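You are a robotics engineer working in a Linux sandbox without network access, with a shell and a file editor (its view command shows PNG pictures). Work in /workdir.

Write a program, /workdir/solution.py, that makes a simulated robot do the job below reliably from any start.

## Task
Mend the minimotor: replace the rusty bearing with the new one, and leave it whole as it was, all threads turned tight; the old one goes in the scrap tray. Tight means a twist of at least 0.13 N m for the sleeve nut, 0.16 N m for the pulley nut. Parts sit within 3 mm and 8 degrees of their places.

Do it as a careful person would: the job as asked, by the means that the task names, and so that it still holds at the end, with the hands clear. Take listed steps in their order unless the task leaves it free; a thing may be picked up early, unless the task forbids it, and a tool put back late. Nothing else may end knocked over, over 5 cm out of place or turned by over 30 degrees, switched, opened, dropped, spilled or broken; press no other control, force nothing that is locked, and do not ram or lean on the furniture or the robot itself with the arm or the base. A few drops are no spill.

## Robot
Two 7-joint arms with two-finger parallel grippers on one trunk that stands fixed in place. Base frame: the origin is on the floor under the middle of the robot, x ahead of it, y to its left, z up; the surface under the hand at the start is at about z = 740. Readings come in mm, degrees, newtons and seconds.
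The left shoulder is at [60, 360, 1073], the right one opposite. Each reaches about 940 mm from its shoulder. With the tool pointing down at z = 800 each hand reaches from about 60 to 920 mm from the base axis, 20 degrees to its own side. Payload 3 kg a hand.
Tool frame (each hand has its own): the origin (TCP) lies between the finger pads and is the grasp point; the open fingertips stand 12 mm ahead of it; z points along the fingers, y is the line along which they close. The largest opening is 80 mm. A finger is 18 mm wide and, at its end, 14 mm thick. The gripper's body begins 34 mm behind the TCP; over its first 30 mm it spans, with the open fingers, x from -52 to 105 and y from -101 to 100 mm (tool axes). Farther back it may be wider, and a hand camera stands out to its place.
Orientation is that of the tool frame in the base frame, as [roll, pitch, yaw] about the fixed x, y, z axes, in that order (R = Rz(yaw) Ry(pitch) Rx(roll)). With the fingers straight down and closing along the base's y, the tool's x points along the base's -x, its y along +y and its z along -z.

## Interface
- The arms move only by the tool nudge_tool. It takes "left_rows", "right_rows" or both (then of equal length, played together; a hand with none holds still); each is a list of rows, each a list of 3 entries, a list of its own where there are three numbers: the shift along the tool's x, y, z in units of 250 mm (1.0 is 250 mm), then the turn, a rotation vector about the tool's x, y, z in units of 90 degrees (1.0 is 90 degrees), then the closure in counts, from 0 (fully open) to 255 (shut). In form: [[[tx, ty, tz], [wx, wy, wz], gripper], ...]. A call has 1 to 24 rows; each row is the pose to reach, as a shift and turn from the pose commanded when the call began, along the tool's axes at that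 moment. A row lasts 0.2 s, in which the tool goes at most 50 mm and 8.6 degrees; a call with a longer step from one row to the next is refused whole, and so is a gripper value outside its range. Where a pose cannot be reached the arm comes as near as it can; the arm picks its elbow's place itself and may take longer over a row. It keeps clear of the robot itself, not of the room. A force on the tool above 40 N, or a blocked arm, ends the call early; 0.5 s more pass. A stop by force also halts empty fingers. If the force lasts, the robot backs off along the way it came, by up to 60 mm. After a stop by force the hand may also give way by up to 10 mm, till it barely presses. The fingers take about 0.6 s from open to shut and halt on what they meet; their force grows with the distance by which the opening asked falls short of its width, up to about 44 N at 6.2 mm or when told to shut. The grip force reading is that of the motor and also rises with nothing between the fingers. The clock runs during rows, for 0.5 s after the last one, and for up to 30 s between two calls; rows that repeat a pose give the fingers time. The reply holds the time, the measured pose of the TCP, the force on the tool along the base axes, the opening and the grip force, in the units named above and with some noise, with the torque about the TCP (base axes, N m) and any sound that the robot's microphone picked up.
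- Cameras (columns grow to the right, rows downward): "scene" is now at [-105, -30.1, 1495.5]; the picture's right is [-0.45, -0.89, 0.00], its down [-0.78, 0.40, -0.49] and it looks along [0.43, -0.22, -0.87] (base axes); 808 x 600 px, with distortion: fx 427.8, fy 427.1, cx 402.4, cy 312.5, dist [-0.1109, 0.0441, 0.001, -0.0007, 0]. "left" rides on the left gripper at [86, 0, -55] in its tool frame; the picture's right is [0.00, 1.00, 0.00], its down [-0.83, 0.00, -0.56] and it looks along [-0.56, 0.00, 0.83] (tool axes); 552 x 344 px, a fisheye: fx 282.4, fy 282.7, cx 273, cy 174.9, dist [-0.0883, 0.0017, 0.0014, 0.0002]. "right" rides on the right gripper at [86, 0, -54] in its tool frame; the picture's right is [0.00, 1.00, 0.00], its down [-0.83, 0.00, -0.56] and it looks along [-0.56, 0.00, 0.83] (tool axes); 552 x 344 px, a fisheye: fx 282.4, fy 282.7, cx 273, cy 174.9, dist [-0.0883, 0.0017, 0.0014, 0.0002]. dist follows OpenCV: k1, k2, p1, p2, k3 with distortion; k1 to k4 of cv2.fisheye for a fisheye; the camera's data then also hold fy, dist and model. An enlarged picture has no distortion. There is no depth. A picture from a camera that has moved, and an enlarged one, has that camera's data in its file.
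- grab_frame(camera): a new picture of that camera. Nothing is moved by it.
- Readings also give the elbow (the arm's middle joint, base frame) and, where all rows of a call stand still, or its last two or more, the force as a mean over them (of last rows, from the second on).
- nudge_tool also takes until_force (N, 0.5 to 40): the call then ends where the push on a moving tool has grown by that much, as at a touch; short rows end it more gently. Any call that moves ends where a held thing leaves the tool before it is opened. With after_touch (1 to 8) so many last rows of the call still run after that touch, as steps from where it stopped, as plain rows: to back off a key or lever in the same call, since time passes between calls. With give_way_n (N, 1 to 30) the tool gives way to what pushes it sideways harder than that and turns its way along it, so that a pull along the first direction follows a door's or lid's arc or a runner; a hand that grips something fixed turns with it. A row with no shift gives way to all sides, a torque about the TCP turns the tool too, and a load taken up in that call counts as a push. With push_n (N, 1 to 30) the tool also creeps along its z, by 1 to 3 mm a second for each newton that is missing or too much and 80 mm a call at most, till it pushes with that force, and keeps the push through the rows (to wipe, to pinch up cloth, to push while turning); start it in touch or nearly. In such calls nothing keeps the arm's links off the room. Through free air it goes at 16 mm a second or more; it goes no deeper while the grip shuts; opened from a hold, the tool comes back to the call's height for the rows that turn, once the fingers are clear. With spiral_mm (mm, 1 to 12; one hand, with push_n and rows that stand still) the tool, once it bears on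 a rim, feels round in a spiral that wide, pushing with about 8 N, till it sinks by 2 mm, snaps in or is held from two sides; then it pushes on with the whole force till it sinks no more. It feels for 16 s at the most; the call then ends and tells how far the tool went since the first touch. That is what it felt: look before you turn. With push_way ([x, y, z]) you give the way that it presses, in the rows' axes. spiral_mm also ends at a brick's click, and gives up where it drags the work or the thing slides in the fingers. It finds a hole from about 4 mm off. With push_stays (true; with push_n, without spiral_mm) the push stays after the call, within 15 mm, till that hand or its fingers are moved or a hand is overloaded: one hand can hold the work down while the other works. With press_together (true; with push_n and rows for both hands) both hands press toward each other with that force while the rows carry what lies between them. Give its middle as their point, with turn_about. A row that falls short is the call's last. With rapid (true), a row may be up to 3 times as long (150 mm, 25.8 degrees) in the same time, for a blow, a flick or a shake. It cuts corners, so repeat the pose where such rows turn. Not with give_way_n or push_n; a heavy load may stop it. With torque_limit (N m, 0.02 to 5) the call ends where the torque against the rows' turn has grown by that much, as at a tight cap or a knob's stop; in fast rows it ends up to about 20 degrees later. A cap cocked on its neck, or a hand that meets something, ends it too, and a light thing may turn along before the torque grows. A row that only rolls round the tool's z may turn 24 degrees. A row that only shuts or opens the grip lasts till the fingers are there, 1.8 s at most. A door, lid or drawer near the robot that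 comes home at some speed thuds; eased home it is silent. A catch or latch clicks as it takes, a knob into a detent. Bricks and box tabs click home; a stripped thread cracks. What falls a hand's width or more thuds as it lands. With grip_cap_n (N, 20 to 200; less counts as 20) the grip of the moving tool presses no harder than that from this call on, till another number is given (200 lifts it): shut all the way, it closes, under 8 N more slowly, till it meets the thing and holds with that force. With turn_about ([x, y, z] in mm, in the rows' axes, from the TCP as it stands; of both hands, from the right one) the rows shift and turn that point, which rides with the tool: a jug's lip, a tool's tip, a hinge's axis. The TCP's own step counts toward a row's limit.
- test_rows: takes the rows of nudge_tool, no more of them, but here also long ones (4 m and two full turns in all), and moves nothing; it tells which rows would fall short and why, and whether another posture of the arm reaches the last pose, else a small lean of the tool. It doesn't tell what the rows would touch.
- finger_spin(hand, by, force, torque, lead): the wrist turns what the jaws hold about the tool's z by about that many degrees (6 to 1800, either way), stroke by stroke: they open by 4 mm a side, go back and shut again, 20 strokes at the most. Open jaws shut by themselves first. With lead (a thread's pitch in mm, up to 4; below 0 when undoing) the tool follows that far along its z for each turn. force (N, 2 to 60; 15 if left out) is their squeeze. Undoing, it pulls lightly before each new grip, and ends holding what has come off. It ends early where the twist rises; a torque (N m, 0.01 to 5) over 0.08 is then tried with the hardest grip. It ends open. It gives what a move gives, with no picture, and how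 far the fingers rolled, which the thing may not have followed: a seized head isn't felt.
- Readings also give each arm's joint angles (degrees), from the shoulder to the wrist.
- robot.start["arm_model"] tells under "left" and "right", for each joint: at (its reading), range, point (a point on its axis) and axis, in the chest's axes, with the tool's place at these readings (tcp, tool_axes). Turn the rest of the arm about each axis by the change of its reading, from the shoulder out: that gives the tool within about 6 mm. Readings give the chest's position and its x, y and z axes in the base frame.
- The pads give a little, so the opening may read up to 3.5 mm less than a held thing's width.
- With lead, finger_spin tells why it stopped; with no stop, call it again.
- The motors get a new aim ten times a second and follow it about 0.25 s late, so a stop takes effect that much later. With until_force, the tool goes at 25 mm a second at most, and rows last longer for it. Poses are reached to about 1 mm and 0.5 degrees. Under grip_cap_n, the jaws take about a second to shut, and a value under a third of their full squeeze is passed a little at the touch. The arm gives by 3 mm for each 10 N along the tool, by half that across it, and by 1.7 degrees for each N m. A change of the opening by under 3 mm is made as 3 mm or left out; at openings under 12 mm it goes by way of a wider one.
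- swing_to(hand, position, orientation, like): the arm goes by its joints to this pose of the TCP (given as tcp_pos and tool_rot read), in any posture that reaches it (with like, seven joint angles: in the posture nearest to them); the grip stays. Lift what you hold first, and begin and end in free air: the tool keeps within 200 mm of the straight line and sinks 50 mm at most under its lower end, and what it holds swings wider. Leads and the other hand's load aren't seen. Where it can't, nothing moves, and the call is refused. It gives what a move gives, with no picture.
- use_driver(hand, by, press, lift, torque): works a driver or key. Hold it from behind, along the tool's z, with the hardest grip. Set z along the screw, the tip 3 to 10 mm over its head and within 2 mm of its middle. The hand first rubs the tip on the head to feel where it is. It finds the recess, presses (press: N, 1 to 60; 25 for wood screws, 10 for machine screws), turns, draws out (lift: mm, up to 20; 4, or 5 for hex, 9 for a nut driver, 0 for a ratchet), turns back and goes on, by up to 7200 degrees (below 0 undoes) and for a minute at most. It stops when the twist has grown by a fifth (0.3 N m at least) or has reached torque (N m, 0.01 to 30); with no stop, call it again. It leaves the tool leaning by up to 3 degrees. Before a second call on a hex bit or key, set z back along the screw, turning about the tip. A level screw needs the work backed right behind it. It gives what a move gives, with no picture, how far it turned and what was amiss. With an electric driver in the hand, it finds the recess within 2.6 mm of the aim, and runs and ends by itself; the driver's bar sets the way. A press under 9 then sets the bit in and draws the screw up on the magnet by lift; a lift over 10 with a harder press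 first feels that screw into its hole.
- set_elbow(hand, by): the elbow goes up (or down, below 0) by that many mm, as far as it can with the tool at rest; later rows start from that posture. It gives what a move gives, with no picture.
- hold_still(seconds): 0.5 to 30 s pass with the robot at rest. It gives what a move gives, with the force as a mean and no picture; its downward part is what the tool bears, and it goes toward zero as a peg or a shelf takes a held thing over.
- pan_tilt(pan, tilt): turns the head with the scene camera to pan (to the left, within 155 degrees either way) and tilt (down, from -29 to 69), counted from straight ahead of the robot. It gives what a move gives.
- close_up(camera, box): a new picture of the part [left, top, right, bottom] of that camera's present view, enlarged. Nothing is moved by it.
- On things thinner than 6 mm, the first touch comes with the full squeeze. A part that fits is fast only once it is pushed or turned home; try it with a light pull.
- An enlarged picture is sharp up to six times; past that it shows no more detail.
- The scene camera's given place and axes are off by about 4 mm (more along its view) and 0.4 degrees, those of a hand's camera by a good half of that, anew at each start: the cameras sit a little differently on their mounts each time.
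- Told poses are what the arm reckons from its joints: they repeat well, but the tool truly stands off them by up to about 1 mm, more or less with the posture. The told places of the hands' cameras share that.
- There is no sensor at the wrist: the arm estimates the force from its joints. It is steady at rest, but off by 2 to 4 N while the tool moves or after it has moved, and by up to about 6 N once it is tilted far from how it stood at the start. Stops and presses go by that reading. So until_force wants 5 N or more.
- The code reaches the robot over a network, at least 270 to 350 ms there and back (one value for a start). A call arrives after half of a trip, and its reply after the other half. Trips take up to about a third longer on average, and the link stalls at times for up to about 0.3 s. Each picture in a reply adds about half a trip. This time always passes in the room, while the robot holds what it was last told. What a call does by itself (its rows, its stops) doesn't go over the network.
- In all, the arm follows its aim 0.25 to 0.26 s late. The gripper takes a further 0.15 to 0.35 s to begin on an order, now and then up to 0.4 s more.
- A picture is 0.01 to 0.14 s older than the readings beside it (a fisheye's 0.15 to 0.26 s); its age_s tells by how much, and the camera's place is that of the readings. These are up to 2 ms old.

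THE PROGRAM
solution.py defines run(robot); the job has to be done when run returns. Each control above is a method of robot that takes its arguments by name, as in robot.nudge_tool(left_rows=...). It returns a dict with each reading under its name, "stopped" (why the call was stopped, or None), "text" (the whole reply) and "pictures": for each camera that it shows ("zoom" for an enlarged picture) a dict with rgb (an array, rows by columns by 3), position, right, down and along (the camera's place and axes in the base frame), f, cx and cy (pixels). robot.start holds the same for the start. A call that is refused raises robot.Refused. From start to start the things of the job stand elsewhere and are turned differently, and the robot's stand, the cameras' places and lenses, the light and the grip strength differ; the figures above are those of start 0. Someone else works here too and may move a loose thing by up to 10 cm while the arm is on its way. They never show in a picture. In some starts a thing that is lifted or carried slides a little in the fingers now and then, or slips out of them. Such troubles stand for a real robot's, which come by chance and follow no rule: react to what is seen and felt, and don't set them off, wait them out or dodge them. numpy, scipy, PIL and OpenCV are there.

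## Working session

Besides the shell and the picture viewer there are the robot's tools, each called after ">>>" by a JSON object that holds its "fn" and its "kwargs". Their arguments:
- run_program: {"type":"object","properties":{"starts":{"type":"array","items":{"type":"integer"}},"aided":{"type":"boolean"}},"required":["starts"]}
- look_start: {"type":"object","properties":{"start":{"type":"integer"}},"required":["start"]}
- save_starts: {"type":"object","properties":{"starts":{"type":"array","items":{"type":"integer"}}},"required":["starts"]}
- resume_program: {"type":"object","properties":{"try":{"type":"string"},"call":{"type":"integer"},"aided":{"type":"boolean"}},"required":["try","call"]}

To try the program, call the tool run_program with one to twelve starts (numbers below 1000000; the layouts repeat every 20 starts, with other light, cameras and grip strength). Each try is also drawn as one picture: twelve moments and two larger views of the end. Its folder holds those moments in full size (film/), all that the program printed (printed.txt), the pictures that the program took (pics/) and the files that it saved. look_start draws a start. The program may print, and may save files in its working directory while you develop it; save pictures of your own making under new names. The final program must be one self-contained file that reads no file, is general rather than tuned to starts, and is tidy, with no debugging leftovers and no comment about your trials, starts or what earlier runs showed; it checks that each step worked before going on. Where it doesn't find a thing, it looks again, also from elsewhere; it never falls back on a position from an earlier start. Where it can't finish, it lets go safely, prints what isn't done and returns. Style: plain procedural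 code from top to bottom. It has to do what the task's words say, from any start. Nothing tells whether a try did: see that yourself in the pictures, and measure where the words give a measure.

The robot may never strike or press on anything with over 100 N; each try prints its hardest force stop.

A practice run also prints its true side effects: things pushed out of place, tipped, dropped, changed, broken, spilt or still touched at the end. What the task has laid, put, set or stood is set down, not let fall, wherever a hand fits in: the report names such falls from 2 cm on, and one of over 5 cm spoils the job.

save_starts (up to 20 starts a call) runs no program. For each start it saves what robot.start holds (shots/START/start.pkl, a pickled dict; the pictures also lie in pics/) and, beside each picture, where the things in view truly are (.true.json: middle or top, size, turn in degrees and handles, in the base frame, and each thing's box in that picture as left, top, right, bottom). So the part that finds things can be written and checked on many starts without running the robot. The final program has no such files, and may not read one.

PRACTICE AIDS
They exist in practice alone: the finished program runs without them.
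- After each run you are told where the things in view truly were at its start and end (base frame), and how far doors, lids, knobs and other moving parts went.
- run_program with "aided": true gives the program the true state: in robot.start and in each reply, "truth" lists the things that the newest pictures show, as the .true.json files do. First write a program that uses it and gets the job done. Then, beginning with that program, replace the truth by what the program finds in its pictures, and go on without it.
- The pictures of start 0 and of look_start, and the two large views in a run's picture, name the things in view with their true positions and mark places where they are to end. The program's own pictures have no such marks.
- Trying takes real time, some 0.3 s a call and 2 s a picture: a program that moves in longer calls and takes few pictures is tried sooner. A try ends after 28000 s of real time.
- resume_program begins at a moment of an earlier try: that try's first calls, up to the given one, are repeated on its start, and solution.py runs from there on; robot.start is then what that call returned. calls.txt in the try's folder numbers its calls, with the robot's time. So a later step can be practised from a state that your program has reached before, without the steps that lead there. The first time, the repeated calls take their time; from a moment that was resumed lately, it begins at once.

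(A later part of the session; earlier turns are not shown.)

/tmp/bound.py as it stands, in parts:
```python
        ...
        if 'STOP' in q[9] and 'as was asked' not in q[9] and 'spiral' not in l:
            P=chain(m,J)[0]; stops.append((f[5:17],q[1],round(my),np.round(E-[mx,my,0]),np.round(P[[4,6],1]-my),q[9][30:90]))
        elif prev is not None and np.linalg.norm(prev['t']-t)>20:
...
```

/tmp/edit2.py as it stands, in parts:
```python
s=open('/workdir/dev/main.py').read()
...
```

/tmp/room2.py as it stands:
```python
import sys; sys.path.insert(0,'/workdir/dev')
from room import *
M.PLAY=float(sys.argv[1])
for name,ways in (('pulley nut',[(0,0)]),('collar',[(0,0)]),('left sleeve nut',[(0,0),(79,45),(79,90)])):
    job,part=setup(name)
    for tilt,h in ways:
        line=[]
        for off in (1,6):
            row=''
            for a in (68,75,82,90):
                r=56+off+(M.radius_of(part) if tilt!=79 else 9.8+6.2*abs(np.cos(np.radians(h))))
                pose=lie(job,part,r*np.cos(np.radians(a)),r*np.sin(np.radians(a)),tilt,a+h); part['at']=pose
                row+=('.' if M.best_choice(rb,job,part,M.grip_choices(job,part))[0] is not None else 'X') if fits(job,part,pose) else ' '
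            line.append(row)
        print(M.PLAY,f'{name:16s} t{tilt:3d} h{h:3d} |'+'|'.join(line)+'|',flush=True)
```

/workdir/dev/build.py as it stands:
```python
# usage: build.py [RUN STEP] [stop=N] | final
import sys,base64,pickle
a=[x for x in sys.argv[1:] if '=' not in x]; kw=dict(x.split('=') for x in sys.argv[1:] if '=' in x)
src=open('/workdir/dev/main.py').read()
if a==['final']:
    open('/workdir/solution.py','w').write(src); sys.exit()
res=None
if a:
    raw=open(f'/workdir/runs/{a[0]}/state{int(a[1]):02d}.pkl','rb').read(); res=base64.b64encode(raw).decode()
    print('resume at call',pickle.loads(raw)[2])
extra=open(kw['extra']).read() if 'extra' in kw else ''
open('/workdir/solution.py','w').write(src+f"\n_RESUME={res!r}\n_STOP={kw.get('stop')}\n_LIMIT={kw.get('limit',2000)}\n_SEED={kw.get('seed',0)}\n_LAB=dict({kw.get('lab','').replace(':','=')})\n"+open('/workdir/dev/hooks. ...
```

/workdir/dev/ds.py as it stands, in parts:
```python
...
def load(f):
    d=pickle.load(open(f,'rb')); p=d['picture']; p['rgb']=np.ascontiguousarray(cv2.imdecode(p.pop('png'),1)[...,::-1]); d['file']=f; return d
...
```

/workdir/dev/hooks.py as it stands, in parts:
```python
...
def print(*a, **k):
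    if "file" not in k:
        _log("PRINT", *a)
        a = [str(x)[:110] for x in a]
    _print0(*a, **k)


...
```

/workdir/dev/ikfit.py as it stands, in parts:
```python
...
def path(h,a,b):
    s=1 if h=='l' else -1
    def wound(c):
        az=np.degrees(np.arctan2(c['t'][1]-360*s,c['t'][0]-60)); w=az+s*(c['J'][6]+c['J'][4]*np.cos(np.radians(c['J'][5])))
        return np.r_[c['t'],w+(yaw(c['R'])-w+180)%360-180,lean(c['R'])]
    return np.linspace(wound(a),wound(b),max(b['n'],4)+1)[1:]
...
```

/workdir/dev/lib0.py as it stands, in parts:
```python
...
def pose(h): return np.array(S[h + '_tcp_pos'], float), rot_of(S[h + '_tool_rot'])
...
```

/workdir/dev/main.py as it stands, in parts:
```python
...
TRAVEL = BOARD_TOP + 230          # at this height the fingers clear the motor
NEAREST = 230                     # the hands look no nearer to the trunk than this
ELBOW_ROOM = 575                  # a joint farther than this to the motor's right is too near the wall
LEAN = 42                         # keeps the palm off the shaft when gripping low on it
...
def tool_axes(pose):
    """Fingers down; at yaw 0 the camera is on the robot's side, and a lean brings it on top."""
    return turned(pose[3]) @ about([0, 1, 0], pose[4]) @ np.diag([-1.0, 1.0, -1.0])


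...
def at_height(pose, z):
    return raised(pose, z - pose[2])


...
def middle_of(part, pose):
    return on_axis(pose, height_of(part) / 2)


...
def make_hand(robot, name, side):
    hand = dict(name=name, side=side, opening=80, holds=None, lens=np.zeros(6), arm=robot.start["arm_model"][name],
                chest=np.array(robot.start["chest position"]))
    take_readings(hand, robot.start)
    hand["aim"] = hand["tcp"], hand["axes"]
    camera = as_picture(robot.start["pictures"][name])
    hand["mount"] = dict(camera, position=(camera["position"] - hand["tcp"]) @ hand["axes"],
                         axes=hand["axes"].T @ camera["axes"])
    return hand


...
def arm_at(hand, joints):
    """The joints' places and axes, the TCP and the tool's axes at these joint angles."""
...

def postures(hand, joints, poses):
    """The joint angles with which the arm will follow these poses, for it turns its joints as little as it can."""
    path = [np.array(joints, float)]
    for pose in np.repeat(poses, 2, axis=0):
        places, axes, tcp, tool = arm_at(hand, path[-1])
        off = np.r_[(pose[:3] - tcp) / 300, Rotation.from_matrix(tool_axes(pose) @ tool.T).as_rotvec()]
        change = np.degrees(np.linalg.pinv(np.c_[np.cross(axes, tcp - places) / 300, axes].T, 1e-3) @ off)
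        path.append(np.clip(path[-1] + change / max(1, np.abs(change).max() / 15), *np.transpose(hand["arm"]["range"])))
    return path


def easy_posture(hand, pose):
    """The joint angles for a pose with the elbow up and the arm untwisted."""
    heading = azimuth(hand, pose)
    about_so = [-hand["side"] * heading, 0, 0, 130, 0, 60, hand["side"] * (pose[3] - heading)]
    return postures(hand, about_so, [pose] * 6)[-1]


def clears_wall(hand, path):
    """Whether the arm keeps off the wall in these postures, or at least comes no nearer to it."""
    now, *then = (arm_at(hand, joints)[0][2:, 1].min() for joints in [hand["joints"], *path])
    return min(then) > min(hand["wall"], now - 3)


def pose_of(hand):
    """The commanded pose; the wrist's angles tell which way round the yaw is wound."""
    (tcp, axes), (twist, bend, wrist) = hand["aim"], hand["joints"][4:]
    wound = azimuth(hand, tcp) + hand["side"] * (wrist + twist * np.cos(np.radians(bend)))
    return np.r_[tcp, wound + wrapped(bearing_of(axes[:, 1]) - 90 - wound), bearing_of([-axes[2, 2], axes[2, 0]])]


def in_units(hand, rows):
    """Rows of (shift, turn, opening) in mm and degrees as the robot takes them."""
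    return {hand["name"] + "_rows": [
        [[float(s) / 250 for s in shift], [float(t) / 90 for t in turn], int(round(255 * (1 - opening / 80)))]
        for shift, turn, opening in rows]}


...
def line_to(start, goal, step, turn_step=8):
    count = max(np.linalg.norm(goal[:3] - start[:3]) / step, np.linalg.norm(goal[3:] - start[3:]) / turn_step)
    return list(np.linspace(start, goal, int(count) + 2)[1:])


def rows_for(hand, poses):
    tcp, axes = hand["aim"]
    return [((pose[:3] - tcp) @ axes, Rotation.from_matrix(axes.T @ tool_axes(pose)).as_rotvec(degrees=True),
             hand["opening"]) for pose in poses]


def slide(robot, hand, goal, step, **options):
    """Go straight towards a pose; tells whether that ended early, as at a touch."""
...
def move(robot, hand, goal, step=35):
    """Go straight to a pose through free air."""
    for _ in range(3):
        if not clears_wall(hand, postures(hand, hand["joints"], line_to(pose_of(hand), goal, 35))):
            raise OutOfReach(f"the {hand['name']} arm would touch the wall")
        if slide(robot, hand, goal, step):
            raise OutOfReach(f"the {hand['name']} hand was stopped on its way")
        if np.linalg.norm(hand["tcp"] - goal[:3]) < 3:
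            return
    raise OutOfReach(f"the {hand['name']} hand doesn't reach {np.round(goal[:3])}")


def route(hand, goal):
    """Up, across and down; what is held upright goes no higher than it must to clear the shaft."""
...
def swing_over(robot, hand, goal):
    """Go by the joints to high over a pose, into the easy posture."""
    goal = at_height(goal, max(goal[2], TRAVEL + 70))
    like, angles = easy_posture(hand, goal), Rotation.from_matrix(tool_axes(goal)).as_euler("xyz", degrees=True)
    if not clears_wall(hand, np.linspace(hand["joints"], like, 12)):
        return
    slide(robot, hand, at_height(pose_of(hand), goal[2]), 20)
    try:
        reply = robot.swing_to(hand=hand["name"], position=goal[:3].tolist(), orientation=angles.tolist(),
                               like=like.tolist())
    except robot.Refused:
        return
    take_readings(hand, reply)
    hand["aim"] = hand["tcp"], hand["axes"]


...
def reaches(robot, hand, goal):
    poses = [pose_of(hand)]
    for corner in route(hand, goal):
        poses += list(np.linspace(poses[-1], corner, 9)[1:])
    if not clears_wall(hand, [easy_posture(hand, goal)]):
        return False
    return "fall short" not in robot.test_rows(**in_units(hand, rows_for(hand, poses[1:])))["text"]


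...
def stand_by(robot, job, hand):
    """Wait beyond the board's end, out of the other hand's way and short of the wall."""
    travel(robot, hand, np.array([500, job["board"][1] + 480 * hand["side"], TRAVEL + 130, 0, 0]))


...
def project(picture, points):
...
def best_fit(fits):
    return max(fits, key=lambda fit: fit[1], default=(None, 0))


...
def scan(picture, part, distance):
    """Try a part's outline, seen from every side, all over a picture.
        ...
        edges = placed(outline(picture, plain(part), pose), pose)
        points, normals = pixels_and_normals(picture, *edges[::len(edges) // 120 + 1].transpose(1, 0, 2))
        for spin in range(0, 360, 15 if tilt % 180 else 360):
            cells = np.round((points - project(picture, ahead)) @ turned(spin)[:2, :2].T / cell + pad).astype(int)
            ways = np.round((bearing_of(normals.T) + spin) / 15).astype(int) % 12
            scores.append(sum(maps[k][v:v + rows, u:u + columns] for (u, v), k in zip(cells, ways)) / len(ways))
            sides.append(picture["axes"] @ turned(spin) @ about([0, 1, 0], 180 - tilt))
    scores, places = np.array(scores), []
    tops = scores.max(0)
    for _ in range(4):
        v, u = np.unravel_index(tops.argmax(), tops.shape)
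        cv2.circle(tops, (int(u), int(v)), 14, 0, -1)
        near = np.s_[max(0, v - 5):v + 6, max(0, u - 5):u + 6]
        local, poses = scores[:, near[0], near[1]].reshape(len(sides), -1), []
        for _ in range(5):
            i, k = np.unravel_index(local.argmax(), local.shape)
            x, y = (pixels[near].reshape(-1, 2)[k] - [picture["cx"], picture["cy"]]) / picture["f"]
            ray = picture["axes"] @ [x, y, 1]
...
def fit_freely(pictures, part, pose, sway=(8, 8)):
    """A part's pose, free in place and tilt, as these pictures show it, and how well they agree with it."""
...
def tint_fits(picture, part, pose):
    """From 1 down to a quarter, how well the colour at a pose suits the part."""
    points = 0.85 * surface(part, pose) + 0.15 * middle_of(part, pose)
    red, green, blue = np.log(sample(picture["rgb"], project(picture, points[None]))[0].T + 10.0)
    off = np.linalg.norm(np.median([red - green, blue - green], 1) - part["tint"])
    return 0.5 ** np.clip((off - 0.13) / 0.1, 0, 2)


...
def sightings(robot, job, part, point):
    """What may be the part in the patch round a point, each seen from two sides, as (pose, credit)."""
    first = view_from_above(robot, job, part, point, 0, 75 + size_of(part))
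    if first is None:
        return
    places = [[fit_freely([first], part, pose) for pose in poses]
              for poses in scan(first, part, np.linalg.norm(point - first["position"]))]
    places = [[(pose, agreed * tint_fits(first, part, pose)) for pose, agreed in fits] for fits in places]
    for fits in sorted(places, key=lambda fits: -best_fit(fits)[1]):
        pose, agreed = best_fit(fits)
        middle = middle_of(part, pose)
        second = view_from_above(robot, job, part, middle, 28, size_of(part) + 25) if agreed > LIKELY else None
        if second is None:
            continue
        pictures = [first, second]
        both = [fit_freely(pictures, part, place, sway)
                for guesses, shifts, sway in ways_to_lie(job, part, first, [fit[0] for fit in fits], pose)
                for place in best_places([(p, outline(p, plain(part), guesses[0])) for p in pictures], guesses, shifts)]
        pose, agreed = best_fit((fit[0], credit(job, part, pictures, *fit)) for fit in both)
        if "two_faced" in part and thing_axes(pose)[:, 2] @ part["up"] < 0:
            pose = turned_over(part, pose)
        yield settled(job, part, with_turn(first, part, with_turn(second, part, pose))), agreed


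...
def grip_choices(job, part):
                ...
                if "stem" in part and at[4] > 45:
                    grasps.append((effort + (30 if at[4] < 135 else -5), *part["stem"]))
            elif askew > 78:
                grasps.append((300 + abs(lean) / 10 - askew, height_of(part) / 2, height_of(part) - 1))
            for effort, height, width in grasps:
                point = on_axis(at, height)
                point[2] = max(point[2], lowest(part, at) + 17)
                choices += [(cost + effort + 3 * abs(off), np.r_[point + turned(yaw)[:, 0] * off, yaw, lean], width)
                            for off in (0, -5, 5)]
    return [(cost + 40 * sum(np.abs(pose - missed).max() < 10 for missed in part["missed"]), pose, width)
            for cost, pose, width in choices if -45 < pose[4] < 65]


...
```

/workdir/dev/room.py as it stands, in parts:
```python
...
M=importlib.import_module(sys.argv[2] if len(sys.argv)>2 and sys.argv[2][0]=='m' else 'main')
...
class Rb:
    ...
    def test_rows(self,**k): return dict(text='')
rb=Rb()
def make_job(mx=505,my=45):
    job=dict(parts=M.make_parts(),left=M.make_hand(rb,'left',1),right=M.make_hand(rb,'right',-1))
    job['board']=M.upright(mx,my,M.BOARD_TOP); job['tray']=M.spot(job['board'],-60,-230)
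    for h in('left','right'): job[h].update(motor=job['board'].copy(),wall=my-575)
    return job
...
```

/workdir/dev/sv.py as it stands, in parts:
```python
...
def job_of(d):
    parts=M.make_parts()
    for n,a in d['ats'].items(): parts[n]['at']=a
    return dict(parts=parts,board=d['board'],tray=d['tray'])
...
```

```bash
cd /workdir && python3 - <<'E'
p='dev/main.py'; s=open(p).read()
a='''                            for off in (0, -5, 5)]'''
b='''                            for off in (0, -5, 5) + (10 * np.sign(lean),) * (abs(lean) > 30)]'''
assert s.count(a)==1
open(p,'w').write(s.replace(a,b))
E
python3 /tmp/room2.py 10.5 > /tmp/a.txt & python3 - <<'E'
import sys; sys.path.insert(0,'/workdir/dev')
from sv import *
np.set_printoptions(precision=1,suppress=True,linewidth=200)
d=load('/workdir/runs/036_start105/m134.pkl'); job=job_of(d); part=job['parts'][d['part']]; pic=d['picture']
print(pic['rgb'].shape,pic['f'])
import inspect
src=inspect.getsource(M.scan).replace('range(4)','range(14)'); exec(src,M.__dict__)
for poses in M.scan(pic,part,np.linalg.norm(d['point']-pic['position'])):
    fits=[M.fit_freely([pic],part,p) for p in poses]
    p,a=M.best_fit(fits); print(M.middle_of(part,p)-job['board'][:3],p[3:],f'{a:.2f} tint {M.tint_fits(pic,part,p):.2f}',M.project(pic,M.middle_of(part,p)))
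E
wait; cat /tmp/a.txt
```

```text
(552, 552, 3) 878.2
[33.7 28.  -0.8] [134.1   8.9  20.1] 0.28 tint 1.00 [371.7 482.2]
[ 48.5  38.9 -10.1] [-40.1  87.5 134.5] 0.27 tint 1.00 [399.9 438.2]
[-44.3  43.9  -1. ] [-134.2   59.3   45.6] 0.27 tint 1.00 [153.6 494.5]
[41.  47.3 -1.8] [-39.2  99.6 135.1] 0.38 tint 1.00 [377.  425.3]
[ 7.4 61.5  1.3] [171.3  89.9  -0.3] 0.34 tint 0.71 [278.3 412.7]
[39.7 21.4 -3.4] [-29.2  27.2 117.7] 0.30 tint 1.00 [391.3 493.6]
[17.2 66.8 -3.4] [  78.1   79.7 -101.2] 0.47 tint 1.00 [300.4 390. ]
[47.8  7.7  1.7] [  68.8   78.9 -124.2] 0.19 tint 1.00 [424.1 528. ]
[-34.2  39.8   1.8] [-30.9  90.7 133.6] 0.19 tint 1.00 [182.2 500.4]
[ 1.5 45.1  3.8] [ 18.1  28.7 177.7] 0.24 tint 0.36 [274.1 462.2]
[70.4  4.5 -2.3] [ 21.2  40.3 172.1] 0.21 tint 0.42 [484.3 517.4]
[23.2 30.   1.2] [155.8  87.1 -10.7] 0.24 tint 1.00 [342.7 485.4]
[116.9 172.8  -1.4] [  13.9   80.4 -159.2] 0.15 tint 0.28 [490.6  39.9]
[-15.8  38.1  -1.1] [  19.2  130.9 -173.6] 0.21 tint 0.35 [233.3 490. ]
10.5 pulley nut       t  0 h  0 | ...|....|
10.5 collar           t  0 h  0 |XX..|....|
10.5 left sleeve nut  t  0 h  0 |XX..|....|
10.5 left sleeve nut  t 79 h 45 | ...| ...|
10.5 left sleeve nut  t 79 h 90 | XXX| XX.|
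```

View /workdir/runs/036_start105/m134.jpg

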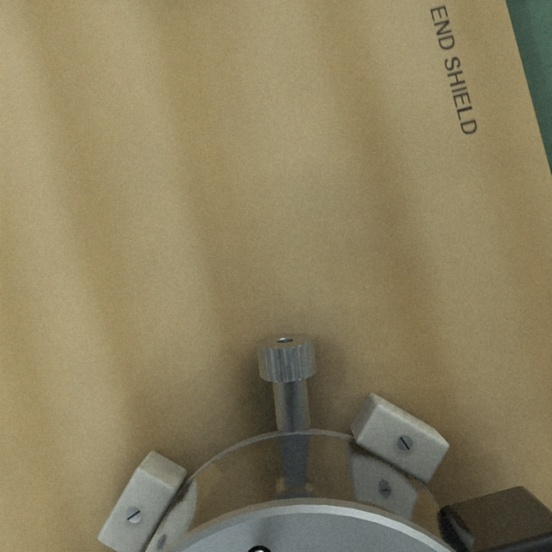

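```bash
cd /workdir && python3 - <<'E'
p='dev/main.py'; s=open(p).read()
def rep(a,b):
    global s
    assert s.count(a)==1,(s.count(a),a)
    s=s.replace(a,b)
rep('''    tops = scores.max(0)
    for _ in range(4):''','''    tops = scores.max(0)
    for _ in range(9):''')
rep("    for fits in sorted(places, key=lambda fits: -best_fit(fits)[1]):","    for fits in sorted(places, key=lambda fits: -best_fit(fits)[1])[:4]:")
open(p,'w').write(s)
E
cat > /tmp/armsim.py <<'E'
import sys,time; sys.path.insert(0,'/workdir/dev')
from room import *
import importlib
job=make_job(455,198); h=job['right']; h['joints']=rb.start['right_joint angles']
def show(tag,pose):
    t=time.time(); J=M.easy_posture(h,np.array(pose,float)); P,A,tcp,R=M.arm_at(h,J)
    print(tag,J,'err',np.round(np.linalg.norm(tcp-pose[:3]),1),np.round(np.abs(R-M.tool_axes(pose)).max(),3),'y',P[2:,1].min()-198,M.clears_wall(h,[J]),f'{time.time()-t:.3f}s')
show('stand',[500,198-480,1117,0,0])
for z in (780,987,1057):
  show('tray',[459,-51,z,90,42]); show('tray',[459,-51,z,-90,42]); show('new',[455,58,z,-60,42]); show('motor',[455,198,z,-60,42])
  for yaw in (-135,-90,0,90,180,225): show(f'view {yaw}',[385,-12,z,yaw,34])
J=[32,27,28,88,-13,68,-52]; h['joints']=J
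path=M.postures(h,J,M.line_to(np.array([453,195,1047,114.7,0]),np.array([500,-282,1117,0,0.]),35))
print([int(M.arm_at(h,j)[0][2:,1].min()-198) for j in path[::2]],path[-1])
h=job['left']; h['joints']=rb.start['left_joint angles']; show('left',[455,198,1057,-200,30]); show('left',[455,400,1057,60,42])
E
python3 /tmp/armsim.py
```

```text
stand [ 10.  -19.4  -0.  132.4  -0.   66.9  10. ] err 0.0 0.0 y -575.9688858751847 False 0.004s
tray [ 47.1  38.   -0.4 110.3 -29.4  67.8 -23.1] err 0.0 0.0 y -415.28525396439613 True 0.003s
tray [ 19.8  27.2  12.9 133.6  96.7  29.7  28.8] err 0.0 0.0 y -508.7343100298211 True 0.003s
new [ 27.8  36.   11.6 117.8  62.9  39.9  42.4] err 0.0 0.0 y -471.0035467223398 True 0.003s
motor [34.8 48.  16.4 98.4 54.2 35.7 59.4] err 0.0 0.0 y -423.849755119321 True 0.003s
view -135 [ -3.1  53.2  55.8 149.3  37.5 -33.  119. ] err 78.5 0.337 y -571.2957417102812 True 0.003s
view -90 [ 30.1  24.7  16.4 137.  106.5  17.9  30.1] err 0.0 0.0 y -491.4972523984451 True 0.004s
view 0 [ 40.4  31.7  -0.1 120.4  25.4  57.7  20.9] err 0.0 0.0 y -450.0905329707298 True 0.003s
view 90 [ 52.9  32.2   0.3 119.5 -23.2  58.9 -19.3] err 0.0 0.0 y -423.579054708071 True 0.003s
view 180 [  64.8   24.7  -16.9  137.3 -100.6   19.   -31.8] err 0.0 0.0 y -438.4207666665883 True 0.003s
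view 225 [  56.2   33.3   -9.1  152.6   -3.3  -33.  -171.6] err 25.7 0.097 y -413.51709531015507 True 0.003s
tray [ 44.4  16.6   4.1 109.9 -27.4  88.  -31.8] err 0.0 0.0 y -494.76059727424945 True 0.003s
tray [ 41.4  -4.9  -9.7 143.1  67.   37.3  67.5] err 0.0 0.0 y -575.595569232243 False 0.003s
new [ 39.3  10.5  -2.6 122.2  53.9  56.1  61.7] err 0.0 0.0 y -521.1373234475875 True 0.003s
motor [ 44.1  24.7   3.6 102.9  52.2  51.6  73.7] err 0.0 0.0 y -466.04905229591736 True 0.004s
view -135 [ 14.4 -11.8  43.5 155.5  55.3  -0.  119. ] err 0.6 0.284 y -573.8117269735517 True 0.003s
view -90 [ 55.  -11.   -9.8 150.1  56.   26.2  86.7] err 0.0 0.0 y -606.9280780081308 False 0.003s
view 0 [ 42.5   9.   -3.8 118.9  21.3  80.6  29.7] err 0.0 0.0 y -524.2642512565022 True 0.003s
view 90 [ 51.2   9.8   3.5 117.7 -19.6  81.9 -27.3] err 0.0 0.0 y -515.9832922605143 True 0.003s
view 180 [ 39.2 -10.6  10.7 149.3 -54.6  29.2 -83.9] err 0.0 0.0 y -594.4392843043618 False 0.003s
view 225 [  40.6  -10.9    5.3  160.3   -6.2   -3.5 -172.5] err 0.0 0.0 y -596.4452415272225 False 0.003s
tray [ 44.2  12.2   4.8 105.6 -27.1  96.  -35.4] err 0.0 0.0 y -511.1362038887252 True 0.003s
tray [ 42.4 -12.9 -11.5 141.9  55.1  41.1  80.6] err 0.0 0.0 y -605.4243419160504 False 0.003s
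new [ 41.1   4.7  -5.3 119.7  49.7  61.7  68.8] err 0.0 0.0 y -540.633729996127 True 0.003s
motor [ 46.2  19.6   0.4 100.5  49.4  57.4  79.6] err 0.0 0.0 y -481.0222147980436 True 0.003s
view -135 [ 13.6 -25.6  39.5 154.6  43.8  15.2 119. ] err 1.4 0.458 y -589.7330392967543 False 0.003s
view -90 [ 52.2 -19.5  -9.  148.6  41.2  33.2 101.5] err 0.0 0.0 y -641.0990290198332 False 0.003s
view 0 [ 42.6   4.5  -4.4 114.1  20.5  89.4  32.7] err 0.0 0.0 y -540.8723856285051 True 0.003s
view 90 [ 51.1   5.4   4.  112.9 -19.   90.8 -30.1] err 0.0 0.0 y -534.7749558754141 True 0.003s
view 180 [ 41.5 -18.9  10.1 147.5 -41.1  36.1 -97.7] err 0.0 0.0 y -625.6434197290737 False 0.003s
view 225 [  45.5  -21.6    1.3  157.4   -3.    10.2 -175.4] err 0.0 0.0 y -640.6419446126056 False 0.003s
[-481, -499, -515, -528, -540, -549, -557, -563, -568, -571, -573, -573, -572, -569, -566, -561] [  2.2 -19.5   7.1 132.4   2.6  67.    7.9]
left [  21.5  -31.5    0.9  163.1   -2.3   18.4 -175.6] err 0.0 0.0 y 17.08465753034929 True 0.003s
left [-11.4  -6.   -7.5 128.4  25.5  91.3  34.1] err 0.0 0.0 y 155.72177124808383 True 0.003s
```

```bash
cd /workdir && sed -i 's/np.round(P\[\[4,6\],1\]-my),q\[9\]\[30:90\]/np.round(P[[2,3],1]-my),q[9][30:70]/' /tmp/bound.py && sed -i 's/^for x in free\[:45\].*//' /tmp/bound.py && python3 /tmp/bound.py | grep -v "held thing" ; sed -i 's/np.array(\[500, job\["board"\]\[1\] + 480/np.array([560, job["board"][1] + 480/; s/^ELBOW_ROOM = 575 /ELBOW_ROOM = 580 /' dev/main.py; grep -n "560, job\|ELBOW_ROOM" dev/main.py; sed -i 's/\[500,/[560,/g; s/my-575/my-580/' /tmp/armsim.py dev/room.py; python3 /tmp/armsim.py | grep -v "view\|left"; awk 'length>120' dev/main.py
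```

```text
031_start15/ 525 41 [-296. -614. 1304.] [-636. -613.] hand): the arm was blocked; the commande
031_start15/ 534 41 [-331. -619. 1310.] [-643. -618.] hand): the arm was blocked (forearm on s
031_start15/ 536 41 [-342. -607. 1323.] [-630. -607.] hand): the arm was blocked; the commande
031_start15/ 538 41 [-350. -615. 1318.] [-633. -612.] hand): the arm was blocked (forearm on s
032_start31/ 367 83 [-332. -598. 1352.] [-633. -599.]  hand): the arm was blocked (forearm on 
032_start31/ 369 83 [-337. -607. 1348.] [-641. -608.] hand): the arm was blocked (forearm on s
032_start33/ 306 182 [-206. -573. 1340.] [-596. -572.] hand): the arm was blocked (forearm on s
036_start103 732 99 [-520. -618. 1328.] [-641. -620.] hand): the arm was blocked (forearm on s
036_start103 733 99 [-532. -606. 1329.] [-631. -609.] hand): the arm was blocked (forearm on s
036_start103 735 99 [-558. -608. 1311.] [-635. -609.] hand): the arm was blocked (forearm on s
036_start103 744 99 [-448. -608. 1358.] [-617. -610.] hand): the arm was blocked (forearm on s
036_start103 745 99 [-456. -599. 1362.] [-607. -600.] hand): the arm was blocked (forearm on s
036_start103 810 99 [-510. -598. 1344.] [-605. -597.] hand): the arm was blocked (forearm on s
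036_start103 811 99 [-530. -608. 1329.] [-616. -609.] hand): the arm was blocked (forearm on s
1703 [191, 146, 83, 50, 35]
26:ELBOW_ROOM = 580                  # a joint farther than this to the motor's right is too near the wall
398:    travel(robot, hand, np.array([560, job["board"][1] + 480 * hand["side"], TRAVEL + 130, 0, 0]))
1476:    job["left"]["wall"] = job["right"]["wall"] = job["board"][1] - ELBOW_ROOM
stand [  8.9  -9.   -0.  122.    0.   67.    8.8] err 0.0 0.0 y -565.2970211777406 True 0.004s
tray [ 47.1  38.   -0.4 110.3 -29.4  67.8 -23.1] err 0.0 0.0 y -415.28525396439613 True 0.003s
tray [ 19.8  27.2  12.9 133.6  96.7  29.7  28.8] err 0.0 0.0 y -508.7343100298211 True 0.003s
new [ 27.8  36.   11.6 117.8  62.9  39.9  42.4] err 0.0 0.0 y -471.0035467223398 True 0.003s
motor [34.8 48.  16.4 98.4 54.2 35.7 59.4] err 0.0 0.0 y -423.849755119321 True 0.003s
tray [ 44.4  16.6   4.1 109.9 -27.4  88.  -31.8] err 0.0 0.0 y -494.76059727424945 True 0.003s
tray [ 41.4  -4.9  -9.7 143.1  67.   37.3  67.5] err 0.0 0.0 y -575.595569232243 True 0.003s
new [ 39.3  10.5  -2.6 122.2  53.9  56.1  61.7] err 0.0 0.0 y -521.1373234475875 True 0.003s
motor [ 44.1  24.7   3.6 102.9  52.2  51.6  73.7] err 0.0 0.0 y -466.04905229591736 True 0.003s
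tray [ 44.2  12.2   4.8 105.6 -27.1  96.  -35.4] err 0.0 0.0 y -511.1362038887252 True 0.003s
tray [ 42.4 -12.9 -11.5 141.9  55.1  41.1  80.6] err 0.0 0.0 y -605.4243419160504 False 0.003s
new [ 41.1   4.7  -5.3 119.7  49.7  61.7  68.8] err 0.0 0.0 y -540.633729996127 True 0.003s
motor [ 46.2  19.6   0.4 100.5  49.4  57.4  79.6] err 0.0 0.0 y -481.0222147980436 True 0.003s
[-481, -498, -513, -525, -535, -544, -551, -556, -560, -563, -564, -565, -564, -563, -562, -560] [  3.1  -9.    5.5 122.    0.9  67.    8.1]
```

```bash
cd /workdir && grep -E "^ +(30[0-9]) .*\. (r|swing) " runs/032_start33/log.txt | sed 's/F \[.*j7//' | cut -c1-330; grep -E "^ *30[5-6]\b" runs/032_start33/calls.txt | cut -c1-1200; grep -E "^ +(73[0-3]|74[2-4]|80[89]|810) .*\. (r|swing) " runs/036_start103/log.txt | sed 's/F \[.*j7//' | cut -c1-330
```

```text
 300  620.5     . r 5r  [647.1, -167.4, 987.3] [-179.9, -6.0, -105.2]  -37.6 J [-25, 27, 51, 105, -29, 64, -38] E [261, -384, 1329]  
 303  624.6     . r 5r  [625.3, -115.7, 987.6] [-179.9, -34.2, -89.8]  -37.1 J [-3, 35, 45, 92, -49, 91, -37] E [292, -315, 1298]  
 306  629.3     . r 7r  [657.5, -277.3, 986.7] [179.7, -11.3, -113.7]  -40.5 J [-26, 23, 41, 106, -26, 66, -40] E [246, -391, 1340] STOP stopped in row 7 (right hand): the arm was blocked (forearm on something outside); the commanded pose is now the measured one 
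 308  633.5   . r 10r  [430.1, -284.6, 1116.7] [179.8, 0.0, 179.9]  -8.2 J [-29, -40, 34, 142, 22, 73, -8] E [-47, -247, 1360]  
305 626.4 s test_rows
306 629.3 s nudge_tool
 732 1059.2     . r 7r  [272.0, -235.8, 985.9] [-179.7, -6.8, -92.3]  -41.3 J [46, -53, -14, 174, -18, 64, -41] E [-68, -519, 1328] STOP stopped in row 6 (right hand): the arm was blocked (forearm on something outside); the commanded pose is now the measured one 
 733 1061.8       . r 5r  [272.3, -237.1, 991.6] [-179.6, -7.4, -92.3]  -43.5 J [43, -53, -10, 173, -15, 65, -44] E [-79, -507, 1329] STOP stopped in row 2 (right hand): the arm was blocked (forearm on something outside); the commanded pose is now the measured one 
 743 1077.5       . r 1r  [323.9, -271.6, 987.6] [-179.8, -6.1, -105.0]  -47.2 J [26, -43, -5, 169, -10, 58, -47] E [-78, -434, 1360]  
 744 1079.9       . r 9r  [344.8, -206.9, 987.0] [179.7, 28.5, -69.1]  -96.2 J [51, -40, -38, 166, 7, 48, -96] E [4, -509, 1358] STOP stopped in row 8 (right hand): the arm was blocked (forearm on something outside); the commanded pose is now the measured one 
 809 1204.6       . r 1r  [305.5, -257.8, 986.8] [-179.9, -6.3, -119.9]  -28.1 J [32, -45, -8, 170, -10, 60, -28] E [-76, -456, 1354]  
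 810 1207.4       . r 11r  [326.3, -225.5, 986.8] [179.9, 15.0, -91.0]  -64.1 J [39, -47, -23, 173, -4, 46, -64] E [-58, -499, 1344] STOP stopped in row 7 (right hand): the arm was blocked (forearm on something outside); the commanded pose is now the measured one 
```

```bash
cd /workdir && python3 - <<'E'
p='dev/main.py'; s=open(p).read()
def rep(a,b):
    global s
    assert s.count(a)==1,(s.count(a),a)
    s=s.replace(a,b)
rep("ELBOW_ROOM = 580 ","ELBOW_ROOM = 586 ")
rep('''NEAREST = 230 ''','''SWING = TRAVEL + 70               # the same for a move by the joints, which may dip
NEAREST = 230 ''')
rep('''def postures(hand, joints, poses):
    """The joint angles with which the arm will follow these poses, for it turns its joints as little as it can."""
    path = [np.array(joints, float)]
    for pose in np.repeat(poses, 2, axis=0):''','''def postures(hand, poses, joints=None):
    """The joint angles with which the arm will follow these poses, for it turns its joints as little as it can."""
    path = [np.array(joints or hand["joints"], float)]
    for pose in np.repeat(poses, 2, axis=0):''')
rep('''    about_so = [-hand["side"] * heading, 0, 0, 130, 0, 60, hand["side"] * (pose[3] - heading)]
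    return postures(hand, about_so, [pose] * 6)[-1]


def clears_wall(hand, path):
    """Whether the arm keeps off the wall in these postures, or at least comes no nearer to it."""
    now, *then = (arm_at(hand, joints)[0][2:, 1].min() for joints in [hand["joints"], *path])
    return min(then) > min(hand["wall"], now - 3)
''','''    roughly = [-hand["side"] * heading, 0, 0, 130, 0, 60, hand["side"] * (pose[3] - heading)]
    return postures(hand, [pose] * 6, roughly)[-1]


def clears_wall(hand, path, margin=0):
    """Whether the arm keeps off the wall in these postures, or at least comes no nearer to it."""
    now, *then = (arm_at(hand, joints)[0][2:, 1].min() for joints in [hand["joints"], *path])
    return min(then) > min(hand["wall"] + margin, now - 2)
''')
rep('''postures(hand, hand["joints"], line_to(pose_of(hand), goal, 35))):''','''postures(hand, line_to(pose_of(hand), goal, 35))):''')
rep('''    goal = at_height(goal, max(goal[2], TRAVEL + 70))
    like, angles = easy_posture(hand, goal), Rotation.from_matrix(tool_axes(goal)).as_euler("xyz", degrees=True)
    if not clears_wall(hand, np.linspace(hand["joints"], like, 12)):
        return
    slide(robot, hand, at_height(pose_of(hand), goal[2]), 20)
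''','''    goal = at_height(goal, max(goal[2], SWING))
    top, like = at_height(pose_of(hand), goal[2]), easy_posture(hand, goal)
    if not clears_wall(hand, np.linspace(postures(hand, line_to(pose_of(hand), top, 35))[-1], like, 12)):
        return
    slide(robot, hand, top, 20)
    angles = Rotation.from_matrix(tool_axes(goal)).as_euler("xyz", degrees=True)
''')
rep('''    poses = [pose_of(hand)]
    for corner in route(hand, goal):
        poses += list(np.linspace(poses[-1], corner, 9)[1:])
    if not clears_wall(hand, [easy_posture(hand, goal)]):
        return False
    return "fall short" not in robot.test_rows(**in_units(hand, rows_for(hand, poses[1:])))["text"]
''','''    """Whether the arm gets to a pose, and has room to spare on the route or after a swing."""
    poses = [pose_of(hand)]
    for corner in route(hand, goal):
        poses += list(np.linspace(poses[-1], corner, 17)[1:])
    if not any(clears_wall(hand, path, 14)
               for path in (postures(hand, poses), [easy_posture(hand, at_height(goal, SWING))])):
        return False
    return "fall short" not in robot.test_rows(**in_units(hand, rows_for(hand, poses[2::2])))["text"]
''')
open(p,'w').write(s)
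E
sed -i 's/M.postures(h,J,\(.*\))$/M.postures(h,\1)/' /tmp/armsim.py; python3 /tmp/armsim.py | tail -3; awk 'length>120' dev/main.py; python3 dev/build.py
```

```text
[-481, -498, -513, -525, -535, -544, -551, -556, -560, -563, -564, -565, -564, -563, -562, -560] [  3.1  -9.    5.5 122.    0.9  67.    8.1]
left [  21.5  -31.5    0.9  163.1   -2.3   18.4 -175.6] err 0.0 0.0 y 17.08465753034929 True 0.003s
left [-11.4  -6.   -7.5 128.4  25.5  91.3  34.1] err 0.0 0.0 y 155.72177124808383 True 0.003s
```

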